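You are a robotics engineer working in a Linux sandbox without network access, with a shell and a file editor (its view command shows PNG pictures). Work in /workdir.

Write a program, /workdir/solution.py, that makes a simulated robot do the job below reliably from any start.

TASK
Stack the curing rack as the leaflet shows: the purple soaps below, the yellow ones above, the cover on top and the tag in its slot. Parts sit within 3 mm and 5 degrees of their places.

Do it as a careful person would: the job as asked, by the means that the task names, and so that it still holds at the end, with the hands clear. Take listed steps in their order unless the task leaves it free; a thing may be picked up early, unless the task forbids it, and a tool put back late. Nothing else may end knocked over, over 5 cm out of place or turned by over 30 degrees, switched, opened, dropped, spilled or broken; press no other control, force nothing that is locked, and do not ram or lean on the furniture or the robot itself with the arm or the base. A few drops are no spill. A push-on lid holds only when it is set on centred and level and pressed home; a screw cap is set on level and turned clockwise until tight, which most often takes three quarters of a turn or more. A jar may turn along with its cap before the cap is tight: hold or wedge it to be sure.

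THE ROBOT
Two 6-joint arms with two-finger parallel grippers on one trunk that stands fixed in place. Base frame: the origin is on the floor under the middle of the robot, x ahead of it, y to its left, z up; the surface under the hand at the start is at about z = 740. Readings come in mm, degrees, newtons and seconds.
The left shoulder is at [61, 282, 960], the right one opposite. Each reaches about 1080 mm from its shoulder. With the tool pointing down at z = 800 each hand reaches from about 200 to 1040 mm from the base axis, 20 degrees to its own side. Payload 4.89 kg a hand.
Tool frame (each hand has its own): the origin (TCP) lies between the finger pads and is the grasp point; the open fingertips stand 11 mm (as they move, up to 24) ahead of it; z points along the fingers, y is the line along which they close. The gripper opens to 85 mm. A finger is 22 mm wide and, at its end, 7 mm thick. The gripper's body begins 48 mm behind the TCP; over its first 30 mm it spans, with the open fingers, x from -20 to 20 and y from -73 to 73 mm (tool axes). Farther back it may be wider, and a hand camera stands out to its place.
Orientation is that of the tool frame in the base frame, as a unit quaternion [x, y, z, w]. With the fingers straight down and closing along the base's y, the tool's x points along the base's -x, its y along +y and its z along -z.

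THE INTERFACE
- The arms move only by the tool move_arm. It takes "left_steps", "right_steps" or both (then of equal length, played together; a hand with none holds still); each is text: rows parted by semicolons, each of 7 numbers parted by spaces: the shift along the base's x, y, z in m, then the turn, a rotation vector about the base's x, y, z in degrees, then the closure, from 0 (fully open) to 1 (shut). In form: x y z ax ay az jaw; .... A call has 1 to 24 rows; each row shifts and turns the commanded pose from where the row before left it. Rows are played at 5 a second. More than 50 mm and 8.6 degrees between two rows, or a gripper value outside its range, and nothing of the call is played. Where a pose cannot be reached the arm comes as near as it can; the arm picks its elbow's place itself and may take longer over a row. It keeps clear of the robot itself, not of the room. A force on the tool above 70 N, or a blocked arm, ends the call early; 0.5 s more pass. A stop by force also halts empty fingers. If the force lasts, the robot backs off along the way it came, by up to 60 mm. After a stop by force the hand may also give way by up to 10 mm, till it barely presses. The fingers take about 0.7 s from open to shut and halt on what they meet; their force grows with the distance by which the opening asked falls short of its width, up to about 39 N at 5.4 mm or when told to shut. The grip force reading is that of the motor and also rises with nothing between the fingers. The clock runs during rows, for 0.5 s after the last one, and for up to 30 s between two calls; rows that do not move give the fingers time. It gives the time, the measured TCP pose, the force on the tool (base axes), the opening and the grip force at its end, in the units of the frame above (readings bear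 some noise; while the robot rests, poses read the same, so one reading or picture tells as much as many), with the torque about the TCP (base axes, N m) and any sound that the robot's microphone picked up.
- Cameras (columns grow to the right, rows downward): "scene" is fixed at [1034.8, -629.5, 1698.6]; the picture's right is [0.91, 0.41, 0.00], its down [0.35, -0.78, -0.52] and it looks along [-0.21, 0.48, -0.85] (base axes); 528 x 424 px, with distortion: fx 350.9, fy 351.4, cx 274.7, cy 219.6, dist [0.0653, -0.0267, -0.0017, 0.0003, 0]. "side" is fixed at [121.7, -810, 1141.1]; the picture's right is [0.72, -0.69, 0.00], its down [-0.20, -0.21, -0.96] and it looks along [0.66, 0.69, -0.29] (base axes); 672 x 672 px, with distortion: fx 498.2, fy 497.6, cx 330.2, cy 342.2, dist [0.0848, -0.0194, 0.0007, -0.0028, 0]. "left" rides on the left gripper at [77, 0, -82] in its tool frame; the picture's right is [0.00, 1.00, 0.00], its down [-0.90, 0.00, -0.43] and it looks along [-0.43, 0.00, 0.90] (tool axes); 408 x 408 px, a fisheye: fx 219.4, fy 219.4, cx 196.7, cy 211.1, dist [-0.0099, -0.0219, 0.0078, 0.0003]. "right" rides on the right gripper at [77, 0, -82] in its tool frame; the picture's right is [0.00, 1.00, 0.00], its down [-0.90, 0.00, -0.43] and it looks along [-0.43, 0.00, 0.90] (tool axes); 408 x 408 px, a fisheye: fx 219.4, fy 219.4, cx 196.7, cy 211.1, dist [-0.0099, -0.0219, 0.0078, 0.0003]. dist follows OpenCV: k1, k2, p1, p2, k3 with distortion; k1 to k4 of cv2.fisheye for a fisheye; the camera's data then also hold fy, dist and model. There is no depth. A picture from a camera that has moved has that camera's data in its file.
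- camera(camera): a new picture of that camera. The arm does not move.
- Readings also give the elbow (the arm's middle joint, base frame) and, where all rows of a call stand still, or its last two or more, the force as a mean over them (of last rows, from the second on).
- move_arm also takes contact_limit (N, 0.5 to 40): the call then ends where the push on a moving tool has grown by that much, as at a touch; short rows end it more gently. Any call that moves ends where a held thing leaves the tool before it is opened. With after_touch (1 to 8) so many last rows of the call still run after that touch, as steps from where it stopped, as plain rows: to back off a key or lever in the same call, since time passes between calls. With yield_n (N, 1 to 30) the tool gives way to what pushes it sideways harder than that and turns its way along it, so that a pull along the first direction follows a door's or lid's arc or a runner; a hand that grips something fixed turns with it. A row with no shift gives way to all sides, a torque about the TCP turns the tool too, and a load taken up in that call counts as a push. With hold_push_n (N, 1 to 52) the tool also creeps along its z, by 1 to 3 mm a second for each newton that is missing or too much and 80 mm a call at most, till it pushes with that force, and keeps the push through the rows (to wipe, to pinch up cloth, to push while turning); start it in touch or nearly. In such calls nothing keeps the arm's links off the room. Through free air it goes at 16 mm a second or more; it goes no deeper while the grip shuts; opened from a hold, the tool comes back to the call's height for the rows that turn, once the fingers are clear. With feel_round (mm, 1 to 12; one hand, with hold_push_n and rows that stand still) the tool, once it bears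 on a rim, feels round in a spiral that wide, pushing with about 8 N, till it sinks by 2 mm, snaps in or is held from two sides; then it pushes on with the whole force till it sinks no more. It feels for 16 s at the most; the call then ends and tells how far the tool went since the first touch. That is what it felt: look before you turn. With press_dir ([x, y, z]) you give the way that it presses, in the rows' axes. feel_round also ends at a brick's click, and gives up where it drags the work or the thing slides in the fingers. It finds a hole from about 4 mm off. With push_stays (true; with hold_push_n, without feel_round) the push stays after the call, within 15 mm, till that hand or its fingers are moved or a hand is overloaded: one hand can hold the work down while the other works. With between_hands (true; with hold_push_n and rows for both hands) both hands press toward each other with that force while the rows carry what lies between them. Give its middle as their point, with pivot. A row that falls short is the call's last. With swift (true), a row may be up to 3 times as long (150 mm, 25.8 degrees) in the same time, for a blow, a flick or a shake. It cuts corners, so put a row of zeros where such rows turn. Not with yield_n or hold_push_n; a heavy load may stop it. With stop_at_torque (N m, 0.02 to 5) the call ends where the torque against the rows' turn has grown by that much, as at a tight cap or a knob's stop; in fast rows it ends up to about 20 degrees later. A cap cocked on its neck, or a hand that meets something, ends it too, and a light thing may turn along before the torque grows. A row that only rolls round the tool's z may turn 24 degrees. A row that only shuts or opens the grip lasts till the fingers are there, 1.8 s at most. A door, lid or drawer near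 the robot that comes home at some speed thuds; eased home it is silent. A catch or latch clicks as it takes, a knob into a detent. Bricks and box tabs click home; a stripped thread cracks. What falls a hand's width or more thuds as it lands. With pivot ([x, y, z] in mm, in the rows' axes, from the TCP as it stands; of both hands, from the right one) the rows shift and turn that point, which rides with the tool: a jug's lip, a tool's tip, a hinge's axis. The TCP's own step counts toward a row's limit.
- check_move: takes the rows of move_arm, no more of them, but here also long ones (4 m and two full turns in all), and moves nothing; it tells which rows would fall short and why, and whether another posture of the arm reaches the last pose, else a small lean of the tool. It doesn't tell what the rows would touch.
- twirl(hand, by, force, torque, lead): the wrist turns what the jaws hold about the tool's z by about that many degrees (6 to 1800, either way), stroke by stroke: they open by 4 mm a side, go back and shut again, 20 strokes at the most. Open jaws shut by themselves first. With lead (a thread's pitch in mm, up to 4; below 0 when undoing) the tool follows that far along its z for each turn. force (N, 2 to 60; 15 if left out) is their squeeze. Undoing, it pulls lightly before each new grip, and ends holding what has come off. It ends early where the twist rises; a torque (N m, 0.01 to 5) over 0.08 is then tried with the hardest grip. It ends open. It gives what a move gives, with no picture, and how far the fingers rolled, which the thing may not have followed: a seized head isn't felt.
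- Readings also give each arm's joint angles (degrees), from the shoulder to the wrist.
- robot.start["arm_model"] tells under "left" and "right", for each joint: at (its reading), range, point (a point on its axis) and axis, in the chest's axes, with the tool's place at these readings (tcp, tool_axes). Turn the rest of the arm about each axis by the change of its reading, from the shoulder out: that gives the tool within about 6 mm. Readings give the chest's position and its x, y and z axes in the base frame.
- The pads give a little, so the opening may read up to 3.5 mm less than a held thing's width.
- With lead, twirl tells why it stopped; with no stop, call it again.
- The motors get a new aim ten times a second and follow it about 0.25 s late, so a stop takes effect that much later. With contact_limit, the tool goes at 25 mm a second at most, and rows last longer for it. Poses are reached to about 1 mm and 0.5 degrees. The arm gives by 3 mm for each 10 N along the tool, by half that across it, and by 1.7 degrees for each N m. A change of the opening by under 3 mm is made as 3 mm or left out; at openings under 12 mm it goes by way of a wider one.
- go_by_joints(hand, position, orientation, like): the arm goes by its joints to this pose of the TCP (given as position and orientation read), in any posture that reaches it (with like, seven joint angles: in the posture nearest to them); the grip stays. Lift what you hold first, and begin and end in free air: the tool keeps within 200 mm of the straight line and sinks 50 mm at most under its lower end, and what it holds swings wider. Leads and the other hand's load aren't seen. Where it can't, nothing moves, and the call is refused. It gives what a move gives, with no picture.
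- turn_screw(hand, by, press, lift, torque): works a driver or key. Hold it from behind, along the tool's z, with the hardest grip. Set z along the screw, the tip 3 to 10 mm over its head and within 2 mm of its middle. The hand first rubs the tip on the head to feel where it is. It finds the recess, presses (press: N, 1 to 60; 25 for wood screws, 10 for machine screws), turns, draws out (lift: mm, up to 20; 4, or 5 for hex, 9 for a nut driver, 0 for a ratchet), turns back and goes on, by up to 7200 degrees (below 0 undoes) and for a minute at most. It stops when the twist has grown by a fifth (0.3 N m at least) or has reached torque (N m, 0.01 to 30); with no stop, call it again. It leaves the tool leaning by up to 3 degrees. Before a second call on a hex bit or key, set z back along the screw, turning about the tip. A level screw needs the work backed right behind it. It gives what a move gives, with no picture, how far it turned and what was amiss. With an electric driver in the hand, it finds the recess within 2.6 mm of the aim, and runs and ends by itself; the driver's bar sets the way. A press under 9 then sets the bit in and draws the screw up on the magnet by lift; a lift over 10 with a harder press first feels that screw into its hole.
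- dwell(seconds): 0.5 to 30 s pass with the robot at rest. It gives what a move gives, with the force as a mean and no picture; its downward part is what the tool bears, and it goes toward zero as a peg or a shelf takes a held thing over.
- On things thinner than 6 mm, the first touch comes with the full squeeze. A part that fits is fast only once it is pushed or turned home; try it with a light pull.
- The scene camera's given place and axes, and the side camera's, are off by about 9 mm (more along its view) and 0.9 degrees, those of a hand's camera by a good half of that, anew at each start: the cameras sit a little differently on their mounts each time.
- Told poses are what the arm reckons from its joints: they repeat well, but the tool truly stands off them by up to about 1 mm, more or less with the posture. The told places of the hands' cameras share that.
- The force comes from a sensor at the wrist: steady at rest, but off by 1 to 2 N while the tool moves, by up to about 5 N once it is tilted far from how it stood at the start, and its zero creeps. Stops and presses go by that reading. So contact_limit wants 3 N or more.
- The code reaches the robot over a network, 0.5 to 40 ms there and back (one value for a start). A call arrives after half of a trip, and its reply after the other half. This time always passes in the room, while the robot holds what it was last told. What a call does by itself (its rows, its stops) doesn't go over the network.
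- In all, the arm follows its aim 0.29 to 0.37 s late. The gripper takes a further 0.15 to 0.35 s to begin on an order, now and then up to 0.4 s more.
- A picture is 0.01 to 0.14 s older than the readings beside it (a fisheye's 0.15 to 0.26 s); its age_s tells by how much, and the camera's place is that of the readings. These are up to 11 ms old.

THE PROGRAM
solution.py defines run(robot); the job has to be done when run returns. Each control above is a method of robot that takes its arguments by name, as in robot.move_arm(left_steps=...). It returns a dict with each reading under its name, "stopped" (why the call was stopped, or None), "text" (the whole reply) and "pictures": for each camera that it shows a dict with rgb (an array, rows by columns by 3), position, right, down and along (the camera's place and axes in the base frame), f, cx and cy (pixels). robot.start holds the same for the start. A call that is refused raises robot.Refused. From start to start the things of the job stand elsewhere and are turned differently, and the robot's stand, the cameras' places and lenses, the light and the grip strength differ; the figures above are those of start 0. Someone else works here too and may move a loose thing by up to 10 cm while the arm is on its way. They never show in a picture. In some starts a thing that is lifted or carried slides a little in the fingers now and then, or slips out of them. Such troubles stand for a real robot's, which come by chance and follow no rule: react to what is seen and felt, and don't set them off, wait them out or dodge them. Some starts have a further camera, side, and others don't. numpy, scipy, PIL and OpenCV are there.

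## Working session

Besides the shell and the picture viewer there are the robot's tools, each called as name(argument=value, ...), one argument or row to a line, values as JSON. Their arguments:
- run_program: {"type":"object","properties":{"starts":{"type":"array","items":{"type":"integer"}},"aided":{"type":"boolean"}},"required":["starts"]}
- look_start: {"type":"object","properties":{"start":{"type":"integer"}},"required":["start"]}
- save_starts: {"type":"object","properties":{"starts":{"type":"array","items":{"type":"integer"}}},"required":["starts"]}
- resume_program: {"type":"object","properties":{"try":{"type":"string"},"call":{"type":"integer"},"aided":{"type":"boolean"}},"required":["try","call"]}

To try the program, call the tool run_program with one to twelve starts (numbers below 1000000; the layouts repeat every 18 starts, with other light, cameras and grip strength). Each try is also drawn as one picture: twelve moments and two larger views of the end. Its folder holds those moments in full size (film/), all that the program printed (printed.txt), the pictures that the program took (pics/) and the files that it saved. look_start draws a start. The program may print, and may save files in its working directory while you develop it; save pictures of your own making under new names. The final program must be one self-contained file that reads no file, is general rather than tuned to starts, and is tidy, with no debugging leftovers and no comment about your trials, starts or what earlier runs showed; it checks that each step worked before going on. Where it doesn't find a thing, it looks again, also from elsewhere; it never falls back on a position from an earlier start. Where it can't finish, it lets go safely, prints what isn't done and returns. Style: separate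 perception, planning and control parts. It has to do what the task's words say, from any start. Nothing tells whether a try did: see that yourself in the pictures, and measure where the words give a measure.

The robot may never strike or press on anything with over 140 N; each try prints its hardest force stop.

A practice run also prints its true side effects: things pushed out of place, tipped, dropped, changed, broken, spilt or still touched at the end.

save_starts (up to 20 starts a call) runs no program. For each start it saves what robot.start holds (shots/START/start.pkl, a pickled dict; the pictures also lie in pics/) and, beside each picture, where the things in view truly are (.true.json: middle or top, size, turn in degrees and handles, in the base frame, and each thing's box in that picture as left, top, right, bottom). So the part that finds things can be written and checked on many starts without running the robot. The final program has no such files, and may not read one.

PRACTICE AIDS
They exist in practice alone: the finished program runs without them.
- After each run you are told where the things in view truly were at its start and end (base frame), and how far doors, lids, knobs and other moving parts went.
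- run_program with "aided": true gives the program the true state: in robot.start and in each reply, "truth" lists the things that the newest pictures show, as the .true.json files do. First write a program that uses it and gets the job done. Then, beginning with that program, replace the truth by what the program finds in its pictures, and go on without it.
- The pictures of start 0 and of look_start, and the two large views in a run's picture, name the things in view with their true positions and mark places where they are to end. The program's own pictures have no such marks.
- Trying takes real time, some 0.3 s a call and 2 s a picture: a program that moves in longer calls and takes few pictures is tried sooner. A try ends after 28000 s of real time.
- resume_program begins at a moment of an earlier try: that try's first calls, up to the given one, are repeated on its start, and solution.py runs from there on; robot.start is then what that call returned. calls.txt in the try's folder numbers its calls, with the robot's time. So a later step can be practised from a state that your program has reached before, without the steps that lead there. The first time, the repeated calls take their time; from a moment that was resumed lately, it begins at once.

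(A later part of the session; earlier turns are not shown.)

```bash
cd /workdir && wc -l src/*.py && cat src/00_head.py src/10_geometry.py src/20_models.py
```

```text
   23 src/00_head.py
  150 src/10_geometry.py
  362 src/20_models.py
  530 src/30_perception.py
  284 src/40_planning.py
  169 src/50_control.py
  299 src/60_job.py
 1817 total
"""Stacks the soap curing rack: tag, purple soaps, posts, tray, yellow soaps, posts, cover.

The file has five parts: geometry, models, perception, planning and control.
Lengths are in mm and angles in degrees; poses are 4 x 4 matrices in the robot's base frame.
"""
import contextlib
import functools
import itertools
from collections import namedtuple

import cv2
import numpy as np
from scipy.optimize import least_squares
from scipy.spatial.transform import Rotation

HANDS = ("left", "right")
X, Y, Z = np.eye(3)


class Trouble(Exception):
    """A step did not work."""


# ======================================================================================
# Geometry
# ======================================================================================

def turn(vector):
    """The rotation matrix of a rotation vector in degrees."""
    return cv2.Rodrigues(np.radians(np.asarray(vector, float)))[0]


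def turn_of(rotation):
    """The rotation vector, in degrees, of a rotation matrix."""
    return Rotation.from_matrix(rotation).as_rotvec(degrees=True)


def frame(position=(0, 0, 0), rotation=np.eye(3)):
    pose = np.eye(4)
    pose[:3, :3], pose[:3, 3] = rotation, position
    return pose


def inverse(pose):
    return frame(-pose[:3, :3].T @ pose[:3, 3], pose[:3, :3].T)


def apply(pose, points):
    return np.asarray(points, float) @ pose[:3, :3].T + pose[:3, 3]


def moved(pose, shift=(0, 0, 0), spin=(0, 0, 0)):
    """The pose shifted, and turned about its own origin, along the base's axes."""
    return frame(pose[:3, 3] + shift, turn(spin) @ pose[:3, :3])


def difference(pose, goal):
    """The shift and the turn that take a pose to a goal."""
    return goal[:3, 3] - pose[:3, 3], turn_of(goal[:3, :3] @ pose[:3, :3].T)


def between(start, end, share):
    shift, spin = difference(start, end)
    return moved(start, share * shift, share * spin)


def norm(vector):
    return np.linalg.norm(vector, axis=-1)


def unit(vector):
    vector = np.asarray(vector, float)
    return vector / np.maximum(norm(vector), 1e-12)[..., None]


def cross(a, b):
    """The cross product of two single vectors."""
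    return np.array([a[1] * b[2] - a[2] * b[1], a[2] * b[0] - a[0] * b[2], a[0] * b[1] - a[1] * b[0]])


def heading(vector):
    return np.degrees(np.arctan2(vector[1], vector[0]))


def tool_axes(closing, pointing):
    """The orientation of a tool that closes along one direction and points along another."""
    return np.column_stack([cross(closing, pointing), closing, pointing])


class Boxes:
    """Oriented boxes: their middles (n, 3), axes (n, 3, 3) and half sizes (n, 3)."""

    def __init__(self, middle, axes, half):
        self.middle, self.axes, self.half = middle, axes, half

    @classmethod
    def spanning(cls, spans):
        """Axis-aligned boxes from rows of x0, x1, y0, y1, z0, z1."""
        spans = np.array(spans, float).reshape(-1, 3, 2)
        return cls(spans.mean(2), np.tile(np.eye(3), (len(spans), 1, 1)), np.ptp(spans, axis=2) / 2)

    @classmethod
    def bar(cls, start, end, across, half_across, half_other):
        """One box from a point to another; `across` is square to that line."""
        start, end = np.asarray(start, float), np.asarray(end, float)
        axes = tool_axes(np.asarray(across, float), unit(end - start))
        return cls((start + end)[None] / 2, axes[None],
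                   np.array([[half_other, half_across, norm(end - start) / 2]]))

    @classmethod
    def join(cls, many):
        many = list(many) or [cls.spanning([])]
        return cls(*(np.concatenate([getattr(b, key) for b in many]) for key in ("middle", "axes", "half")))

    def __getitem__(self, which):
        return Boxes(self.middle[which], self.axes[which], self.half[which])

    def at(self, pose):
        return Boxes(apply(pose, self.middle), pose[:3, :3] @ self.axes, self.half)

    def grown(self, by):
        return Boxes(self.middle, self.axes, self.half + by)

    def corners(self):
        signs = np.array(list(itertools.product((-1, 1), repeat=3)))
        local = signs * self.half[:, None]
        return (self.middle[:, None] + np.einsum("nij,nkj->nki", self.axes, local)).reshape(-1, 3)

    def gap(self, other, enough=40.0):
        """The least separation from other boxes, up to `enough`; below zero where they overlap."""
        reach, other_reach = (np.einsum("nij,nj->ni", np.abs(b.axes), b.half) for b in (self, other))
        apart = np.abs(self.middle[:, None] - other.middle) - reach[:, None] - other_reach
        i, j = np.nonzero(apart.max(2) < enough)
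        if not len(i):
            return enough
        a, b = self.axes[i].transpose(0, 2, 1), other.axes[j].transpose(0, 2, 1)
        crossed = np.cross(a[:, :, None], b[:, None]).reshape(-1, 9, 3)
        ways = np.concatenate([a, b, unit(crossed) * (norm(crossed) > 1e-3)[..., None]], 1)
        spans = sum((np.abs(ways @ axes.transpose(0, 2, 1)) * half[:, None]).sum(2)
                    for axes, half in ((a, self.half[i]), (b, other.half[j])))
        gaps = np.abs(ways @ (other.middle[j] - self.middle[i])[..., None])[..., 0] - spans
        return min(enough, np.where(spans > 0, gaps, -np.inf).max(1).min())

    def cast(self, origin, rays, round_):
        """Distance, box and normal of the first hit of each ray; `round_` boxes are rods along z."""
        depth, which, normal = np.full(len(rays), np.inf), np.full(len(rays), -1), np.zeros((len(rays), 3))
        offset = self.middle - origin
        along = rays @ offset.T
        radius = norm(self.half)
        r, b = np.nonzero(((offset ** 2).sum(1) - along ** 2 < radius ** 2) & (along > -radius))
        if not len(r):
            return depth, which, normal
        start = -np.einsum("nji,nj->ni", self.axes, offset)[b]
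        way = np.einsum("nji,nj->ni", self.axes[b], rays[r])
        way[np.abs(way) < 1e-9] = 1e-9
        centre, extent = -start / way, self.half[b] / np.abs(way)
        rod = round_[b]
        flat = (way[rod, :2] ** 2).sum(1)
        nearest = -(start[rod, :2] * way[rod, :2]).sum(1) / flat
        inside = self.half[b][rod, 0] ** 2 - ((start[rod, :2] + nearest[:, None] * way[rod, :2]) ** 2).sum(1)
        centre[rod, :2] = nearest[:, None]
        extent[rod, :2] = np.where(inside > 0, np.sqrt(np.abs(inside) / flat), -1.0)[:, None]
        enter, face = (centre - extent).max(1), (centre - extent).argmax(1)
        hits = np.nonzero((enter < (centre + extent).min(1)) & (enter > 0))[0]
        hits = hits[np.argsort(-enter[hits])]
        local = -np.eye(3)[face[hits]] * np.sign(way[hits])
        side = rod[hits] & (face[hits] < 2)
        local[side] = unit((start[hits] + enter[hits, None] * way[hits])[side] * (1, 1, 0))
        depth[r[hits]], which[r[hits]] = enter[hits], b[hits]
        normal[r[hits]] = np.einsum("nij,nj->ni", self.axes[b[hits]], local)
        return depth, which, normal


# ======================================================================================
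# Models: the parts of the kit, the gripper and the arm
# ======================================================================================

RED, TEAL, PURPLE, YELLOW, GREEN, WOOD, CLOTH, DARK = range(8)

BENCH_HEIGHT = 740.0
MAT_THICKNESS = 9.0
MAT_HALF = (170.0, 430.0)
HOLES = [(x, y) for x in (54.0, -54.0) for y in (118.0, -118.0)]
BAYS = (-72.3, -24.1, 24.1, 72.3)
DECK_THICKNESS, BAY_DEPTH = 24.0, 12.0
SLOT_X, SLOT_FLOOR, SLOT_DEPTH = -60.2, 16.0, 14.0
POST_BODY, PIN_LENGTH = 70.0, 11.0
HALF_TURNS = [frame(rotation=turn(180 * axis)) for axis in (X, Y, Z)]


def span(x, y, z):
    """The span of a box; a single number stands for that much to either side."""
    return [edge for side in (x, y, z) for edge in (sorted(side) if np.ndim(side) else (-side, side))]


class Shape:
    """How a kind of part is made, which poses of it look alike, and how it can rest."""

    def __init__(self, name, pieces, hull, alike=(), stances=(np.eye(3),), rounding=0.0):
        self.name, self.rounding = name, rounding
        self.boxes = Boxes.spanning([piece[1] for piece in pieces])
        self.colours = np.array([piece[0] for piece in pieces])
        self.round = np.array([len(piece) > 2 for piece in pieces])
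        self.hull = Boxes.spanning(hull)
        self.alike = [np.eye(4), *alike]
        self.stances = [frame(-apply(frame(rotation=r), self.hull.corners())[:, 2].min() * Z, r)
                        for r in stances]
        self.size = np.ptp(self.hull.corners(), axis=0)
        self.edges = self._edges()
        self.key = self.colours.min()
        self.inside, self.beside = self._marks()

    def _marks(self):
        """Points just inside the pieces of the part's tell-tale colour, and points just beside them."""
        boxes, rods = self.boxes[self.colours == self.key], self.round[self.colours == self.key]
        corners = boxes.grown(9).corners()
        points = np.random.default_rng(0).uniform(corners.min(0), corners.max(0), (20000, 3))
        offsets = np.abs(points[:, None] - boxes.middle)
        offsets[:, rods, 0] = norm(offsets[:, rods, :2])
        outside = (offsets - boxes.half).max(2).min(1)
        return points[(outside > -6) & (outside < -0.5)][:200], points[(outside > 3.5) & (outside < 9)][:200]

    def _edges(self):
        """Points on the edges, each with the edge's direction: an array (n, 2, 3)."""
        found = []
        step = 2.0 if self.size.max() < 100 else 4.0
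        for middle, half, is_rod in zip(self.boxes.middle, self.boxes.half, self.round):
            if is_rod:
                for angle in np.radians(np.arange(0, 360, 15)):
                    out = np.array([np.cos(angle), np.sin(angle), 0.0])
                    found += [(middle + half[0] * out + end * half[2] * Z, np.cross(Z, out))
                              for end in ((1, -1) if half[2] > 1 else (1,))]
                continue
            for axis, first, second in itertools.product(range(3), (-1, 1), (-1, 1)):
                count = int((2 * half[axis] - 2) / step)
                for along in (np.arange(count) - (count - 1) / 2) * step / half[axis]:
                    found.append((middle + half * np.roll((along, first, second), axis), np.eye(3)[axis]))
        return np.array(found)

    def outline(self, eye):
        """The edges, and the sides of the rods, as seen from a point in the part's own frame."""
        found = [self.edges]
        for middle, half in zip(self.boxes.middle[self.round], self.boxes.half[self.round]):
            towards = (eye - middle) * (1, 1, 0)
            if half[2] > 1 and norm(towards) > half[0]:
                heights = np.arange(1.5 - half[2], half[2] - 1, 2.0)[:, None] * Z
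                for side in (-1, 1):
                    out = turn(side * np.degrees(np.arccos(half[0] / norm(towards))) * Z) @ unit(towards)
                    points = middle + half[0] * out + heights
                    found.append(np.stack([points, np.tile(Z, (len(points), 1))], 1))
        return np.concatenate(found)

    def rounded(self, outline, eye):
        """Where the points of an outline appear, for a single block whose edges are rounded."""
        points = outline[:, 0]
        if not self.rounding:
            return points
        outward = np.sign(points) * (1 - outline[:, 1])
        facing = outward * (eye - points)
        crease = (facing >= 0).all(1, keepdims=True)
        weights = np.where(crease, 1.0, np.abs(facing).sum(1, keepdims=True) - np.abs(facing))
        return points + self.rounding * (unit(outward * weights) - outward)


def end_bars(foot):
    top = foot + DECK_THICKNESS
    bars = [(WOOD, span(67, (106 * s, 130 * s), (foot, top))) for s in (-1, 1)]
    return bars + [(DARK, span((x - 5.5, x + 5.5), (y - 5.5, y + 5.5), (top - 0.1, top + 0.02)), "rod")
                   for x, y in HOLES]


def deck(foot):
    """The pieces and the hull of a frame with four bays, its underside at that height."""
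    pieces, hull = end_bars(foot), []
    for s in (-1, 1):
        pieces += [(WOOD, span((43.5 * s, 51.5 * s), 106, (foot, foot + 21))),
                   (WOOD, span((26 * s, 43.5 * s), 106, (foot, foot + BAY_DEPTH)))]
        pieces += [(RED, span((26 * s, 43.5 * s), (y - 9.5, y + 9.5), (foot + BAY_DEPTH, foot + 20)))
                   for y in 48.2 * np.arange(-2, 3)]
        hull += [span(67, (106 * s, 130 * s), (0, foot + DECK_THICKNESS)),
                 span((26 * s, 51.5 * s), 106, (foot, foot + 21))]
    return pieces, hull


def base_shape():
    pieces, hull = deck(10)
    pieces += [(RED, span(67, (106 * s, 130 * s), (0, 10))) for s in (-1, 1)]
    pieces += [(RED, span(x, 44.8, (10, 30))) for x in ((-68.8, SLOT_X - 2.5), (SLOT_X + 2.5, -51.5))]
    pieces += [(RED, span((SLOT_X - 2.5, SLOT_X + 2.5), (38.2 * s, 44.8 * s), (10, 30))) for s in (-1, 1)]
    pieces += [(DARK, span((SLOT_X - 2.5, SLOT_X + 2.5), 38.2, (10, SLOT_FLOOR)))]
    return Shape("base", pieces, hull + [span((-69, -51), 45, (10, 30))])


def cover_shape():
    handle = span(9, 39.5, (26, 49.5))
    pieces = end_bars(0) + [(WOOD, span((54 * s, 67 * s), 106, (10, 24))) for s in (-1, 1)]
    pieces += [(CLOTH, span(54, 106, (22.5, 23.5))), (RED, span(9.5, 106.5, (23.5, 26))), (RED, handle)]
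    return Shape("cover", pieces, [span(67, 130, (0, 26)), handle], HALF_TURNS[2:])


def soap_shape(name, colour):
    return Shape(name, [(colour, span(40, 13, 29))], [span(40, 13, 29)], HALF_TURNS,
                 [np.eye(3), turn(90 * X), turn(90 * Y)], rounding=2.5)


def post_shape():
    end = POST_BODY / 2
    body = span(10, 10, end)
    pins = [span(5, 5, (end * s, (end + PIN_LENGTH) * s)) for s in (-1, 1)]
    seen = [body] + [span(5, 5, (end * s, (end + PIN_LENGTH - 2) * s)) for s in (-1, 1)]
    return Shape("post", [(RED, piece, "rod") for piece in seen], [body] + pins, HALF_TURNS[:1],
                 [np.eye(3), turn(90 * Y)])


def plain_shape(name, colour, box, *more):
    return Shape(name, [(colour, box)], [box], *more)


BASE = base_shape()
TRAY = Shape("tray", *deck(0), HALF_TURNS[2:])
COVER = cover_shape()
POST = post_shape()
PURPLE_SOAP, YELLOW_SOAP = soap_shape("purple soap", PURPLE), soap_shape("yellow soap", YELLOW)
TAG = plain_shape("tag", TEAL, span(1, 37.5, 20), (), [np.eye(3), turn(90 * Y)])
MAT = plain_shape("mat", GREEN, span(*MAT_HALF, (-MAT_THICKNESS, 0)))
TAG_HOLDER = plain_shape("tag holder", WOOD, span(6, 42, (-20, -10)))
POST_HOLDER = Shape("post holder", [(WOOD, span(13, 13, (-46, -36)), "rod")], [span(13, 13, (-46, -36))])
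HOLDERS, HOLDER_DEPTH = {POST: POST_HOLDER, TAG: TAG_HOLDER}, 11.0
DECKS, SOAPS = (BASE, TRAY, COVER), (PURPLE_SOAP, YELLOW_SOAP)
KIT = {BASE: 1, TRAY: 1, COVER: 1, PURPLE_SOAP: 4, YELLOW_SOAP: 4, POST: 8, TAG: 1}


# The furniture, against the mat: the bench, the shelves at its left end, the board above its back,
# and the room in which the leaflet stands.
BENCH_TOP = Boxes.spanning([span((-212, 700), 625, (-60, -MAT_THICKNESS))])
FURNITURE = Boxes.spanning([span((-600, 800), (640, 1000), (-750, 1500)), span((290, 800), 900, (570, 700))])
LEAFLET = Boxes.spanning([span((0, 200), 290, (0, 300))]).at(frame((215, 0, -MAT_THICKNESS), turn(22 * Y)))

Seat = namedtuple("Seat", "name shape deck place depth")


def level(name, deck_shape, foot, soap, lid):
    """The steps that fill one deck: four soaps, four posts and the deck that goes onto them."""
    top = foot + DECK_THICKNESS
    return [[Seat(f"{soap.name} {n + 1}", soap, deck_shape, (0, y, foot + BAY_DEPTH + soap.size[2] / 2), BAY_DEPTH)
             for n, y in enumerate(BAYS)],
            [Seat(f"{name} post {n + 1}", POST, deck_shape, (x, y, top + POST_BODY / 2), PIN_LENGTH)
             for n, (x, y) in enumerate(HOLES)],
            [Seat(lid.name, lid, deck_shape, (0, 0, top + POST_BODY), PIN_LENGTH)]]


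STEPS = [[Seat("tag", TAG, BASE, (SLOT_X, 0, SLOT_FLOOR + TAG.size[2] / 2), SLOT_DEPTH)],
         *level("lower", BASE, 10, PURPLE_SOAP, TRAY), *level("upper", TRAY, 0, YELLOW_SOAP, COVER)]


class Part:
    """One thing on the bench, where it is believed to be."""

    def __init__(self, shape, pose):
        self.shape, self.pose = shape, pose

    @property
    def position(self):
        return self.pose[:3, 3]

    @property
    def top(self):
        return self.hull().corners()[:, 2].max()

    def hull(self):
        return self.shape.hull.at(self.pose)


class Bench:
    """What is believed to be on the bench: the mat, the kit's parts and the stands they came in."""

    def __init__(self, mat_pose):
        self.mat = Part(MAT, mat_pose)
        self.parts, self.stands = [], []
        self.seated = {}

    def all(self, shape):
        return [part for part in self.parts if part.shape is shape]

    def loose(self, *shapes):
        """The parts of these kinds, or of any kind, that don't belong to the rack yet."""
        rack = self.rack()
        return [part for part in self.parts if part.shape in (shapes or KIT) and part not in rack]

    def lacking(self):
        """How many parts of each kind have not been found."""
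        return {shape: count - len(self.all(shape)) for shape, count in KIT.items() if len(self.all(shape)) < count}

    def waiting(self):
        """The empty seats of the first step that isn't done."""
        empty = ([seat for seat in seats if seat not in self.seated] for seats in STEPS)
        return next((seats for seats in empty if seats), [])

    def deck_of(self, seat):
        return self.all(seat.deck)[0]

    def place_of(self, seat):
        return self.deck_of(seat).pose @ frame(seat.place)

    def rack(self):
        """The base and all that has been put onto it."""
        return self.all(BASE) + list(self.seated.values())

    def top_deck(self):
        return max((part for part in self.rack() if part.shape in DECKS), key=lambda part: part.position[2])

    def forget(self, part):
        self.parts.remove(part)
        self.seated = {seat: other for seat, other in self.seated.items() if other is not part}

    def safe_height(self):
        """A height above all that someone could have pushed into the way."""
        return max([self.mat.position[2] + 50] + [part.top for part in self.loose(*DECKS, *SOAPS)]) + 12

    def shift(self, part, pose):
        """Corrects a part's pose; the whole rack goes with one of its decks."""
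        together = self.rack() if part.shape in DECKS and part in self.rack() else [part]
        change = frame(pose[:3, 3], turn(difference(part.pose, pose)[1])) @ frame(-part.position)
        for member in together:
            member.pose = change @ member.pose

    def things(self, without=()):
        return [part for part in self.parts + self.stands if part not in without]

    def obstacles(self, without=()):
        """Boxes round everything that a hand must not touch."""
        fixed = Boxes.join([self.mat.shape.hull.grown((4, 4, 0)), BENCH_TOP, FURNITURE, LEAFLET])
        return Boxes.join([fixed.at(self.mat.pose), *(part.hull() for part in self.things(without))])


FULL_OPENING = 85.3


def fingertip(opening):
    """How far the fingertips stand ahead of the TCP; they swing forward as they close."""
    return np.sqrt(57.5 ** 2 - (opening / 2 - 5.65) ** 2) - 33.0


@functools.lru_cache(maxsize=None)
def fingers(opening):
    """The fingers and their links, in the tool frame; the two pads come first."""
    half, tip = opening / 2, fingertip(opening)
    pads = [span(11, (half * s, (half + 7.5) * s), (tip - 38, tip)) for s in (-1, 1)]
    joints = [span(13.5, ((half + 1) * s, (half + out) * s), (tip - back, tip - front))
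              for s in (-1, 1) for out, front, back in ((15, 30, 50), (31, 42, 58))]
    links = []
    for s in (-1, 1):
        knuckle, elbow = (0, (half + 7.5) * s, tip - 44.5), (0, (half + 25.5) * s, tip - 51)
        crank = (0, (62.3 - (42.65 - half) ** 2 / 330) * s, -80 + (42.65 - half) * 0.5)
        links += [Boxes.bar((0, 13.2 * s, -77.5), knuckle, X, 19.5, 6.5), Boxes.bar(crank, elbow, X, 19.5, 8),
                  Boxes.bar((0, 30 * s, -83.5), crank, X, 14, 10)]
    return Boxes.join([Boxes.spanning(pads + joints), *links])


PALM = Boxes.spanning([span(20, 42, (-85, -63)), span(38, 42, (-150, -78))])
CAMERA_ON_TOOL = frame((77, 0, -82), turn(-25.4 * Y) @ turn(90 * Z))
HAND_CAMERA = Boxes.join([Boxes.spanning([span(24, 24, (-28, 4))]).at(CAMERA_ON_TOOL),
                          Boxes.spanning([span((38, 90), 14, (-135, -100))])])


@functools.lru_cache(maxsize=None)
def gripper(*openings):
    """The room that the hand takes at these openings, with a margin round its body and its camera."""
    return Boxes.join([*map(fingers, openings), PALM.grown(3), HAND_CAMERA.grown(4)])


POINTING_DOWN = np.diag([-1.0, 1.0, -1.0])
Posture = namedtuple("Posture", "wrist angles ease joints")


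class Kinematics:
    """One arm, elbow up. Its wrist angles are pitch, lean and roll against the arm's own plane."""

    LEAST_BEND, MOST_BEND = 24.0, 145.0
    LOWEST_ANGLES, HIGHEST_ANGLES = (-55.0, -62.0, -162.0), (95.0, 62.0, 162.0)

    def __init__(self, model, chest):
        points, axes = apply(chest, model["point"]), np.array(model["axis"]) @ chest[:3, :3].T
        tcp, pointing = apply(chest, model["tcp"]), chest[:3, :3] @ np.array(model["tool_axes"])[:, 2]
        across = axes[1]
        self.shoulder = points[0]
        self.upper_arm = norm(np.cross(points[3] - points[1], across))
        self.forearm = norm(np.cross(points[4] - points[3], across))
        self.tool_length = (tcp - points[5]) @ pointing
        wrist = tcp - self.tool_length * pointing
        self.offset = (wrist - self.shoulder) @ across
        self.wrist_length = norm(np.cross(wrist - points[4], across))

    def _plane(self, wrist):
        """The turn of the arm's plane about the vertical, for a place of the wrist."""
        out = wrist - self.shoulder
        return turn((heading(out) - np.degrees(np.arcsin(np.clip(self.offset / norm(out[:2]), -1, 1)))) * Z)

    def posture(self, tool):
        """The arm's posture for a pose of the tool; its ease is how far it stays from its limits."""
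        wrist = tool[:3, 3] - self.tool_length * tool[:3, 2]
        plane = self._plane(wrist)
        own = plane.T @ tool[:3, :3] @ POINTING_DOWN
        angles = np.degrees([-np.arctan2(own[0, 2], own[2, 2]), -np.arcsin(np.clip(own[1, 2], -1, 1)),
                             np.arctan2(own[1, 0], own[1, 1])])
        across, outward = plane[:, 1], unit(plane @ (own[2, 2], 0, -own[0, 2]))
        knuckle = wrist - self.wrist_length * outward
        end = knuckle - self.offset * across
        reach = norm(end - self.shoulder)
        cosine = (reach ** 2 - self.upper_arm ** 2 - self.forearm ** 2) / (2 * self.upper_arm * self.forearm)
        bend = np.degrees(np.arccos(np.clip(cosine, -1, 1)))
        rise = np.degrees(np.arcsin(np.clip(self.forearm * np.sin(np.radians(bend)) / reach, -1, 1)))
        elbow = self.shoulder + self.upper_arm * turn(-rise * across) @ unit(end - self.shoulder)
        ease = min(bend - self.LEAST_BEND, self.MOST_BEND - bend,
                   *(angles - self.LOWEST_ANGLES), *(self.HIGHEST_ANGLES - angles))
        return Posture(wrist, angles, ease, (elbow, end, knuckle, across, outward))

    def links(self, tool, posture):
        """Boxes round the arm's links."""
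        elbow, end, knuckle, across, outward = posture.joints
        inward = np.sign(self.offset) * across
        bars = [(tool[:3, 3] - 150 * tool[:3, 2], posture.wrist - 62 * tool[:3, 2], outward, 44, 44),
                (knuckle - 62 * outward, posture.wrist, across, 44, 44),
                (end - 55 * inward, knuckle, outward, 46, 46),
                (elbow, end, across, 55, 50),
                (self.shoulder + 138 * inward, elbow + 138 * inward, across, 70, 60)]
        return Boxes.join(Boxes.bar(*bar) for bar in bars)

    def tool(self, wrist, angles, height):
        """The pose of the tool with the wrist over a place and the TCP at a height."""
        pitch, lean, roll = angles
        axes = self._plane(wrist) @ turn(-pitch * Y) @ turn(lean * X) @ turn(roll * Z) @ POINTING_DOWN
        return frame((*(wrist + self.tool_length * axes[:, 2])[:2], height), axes)
```

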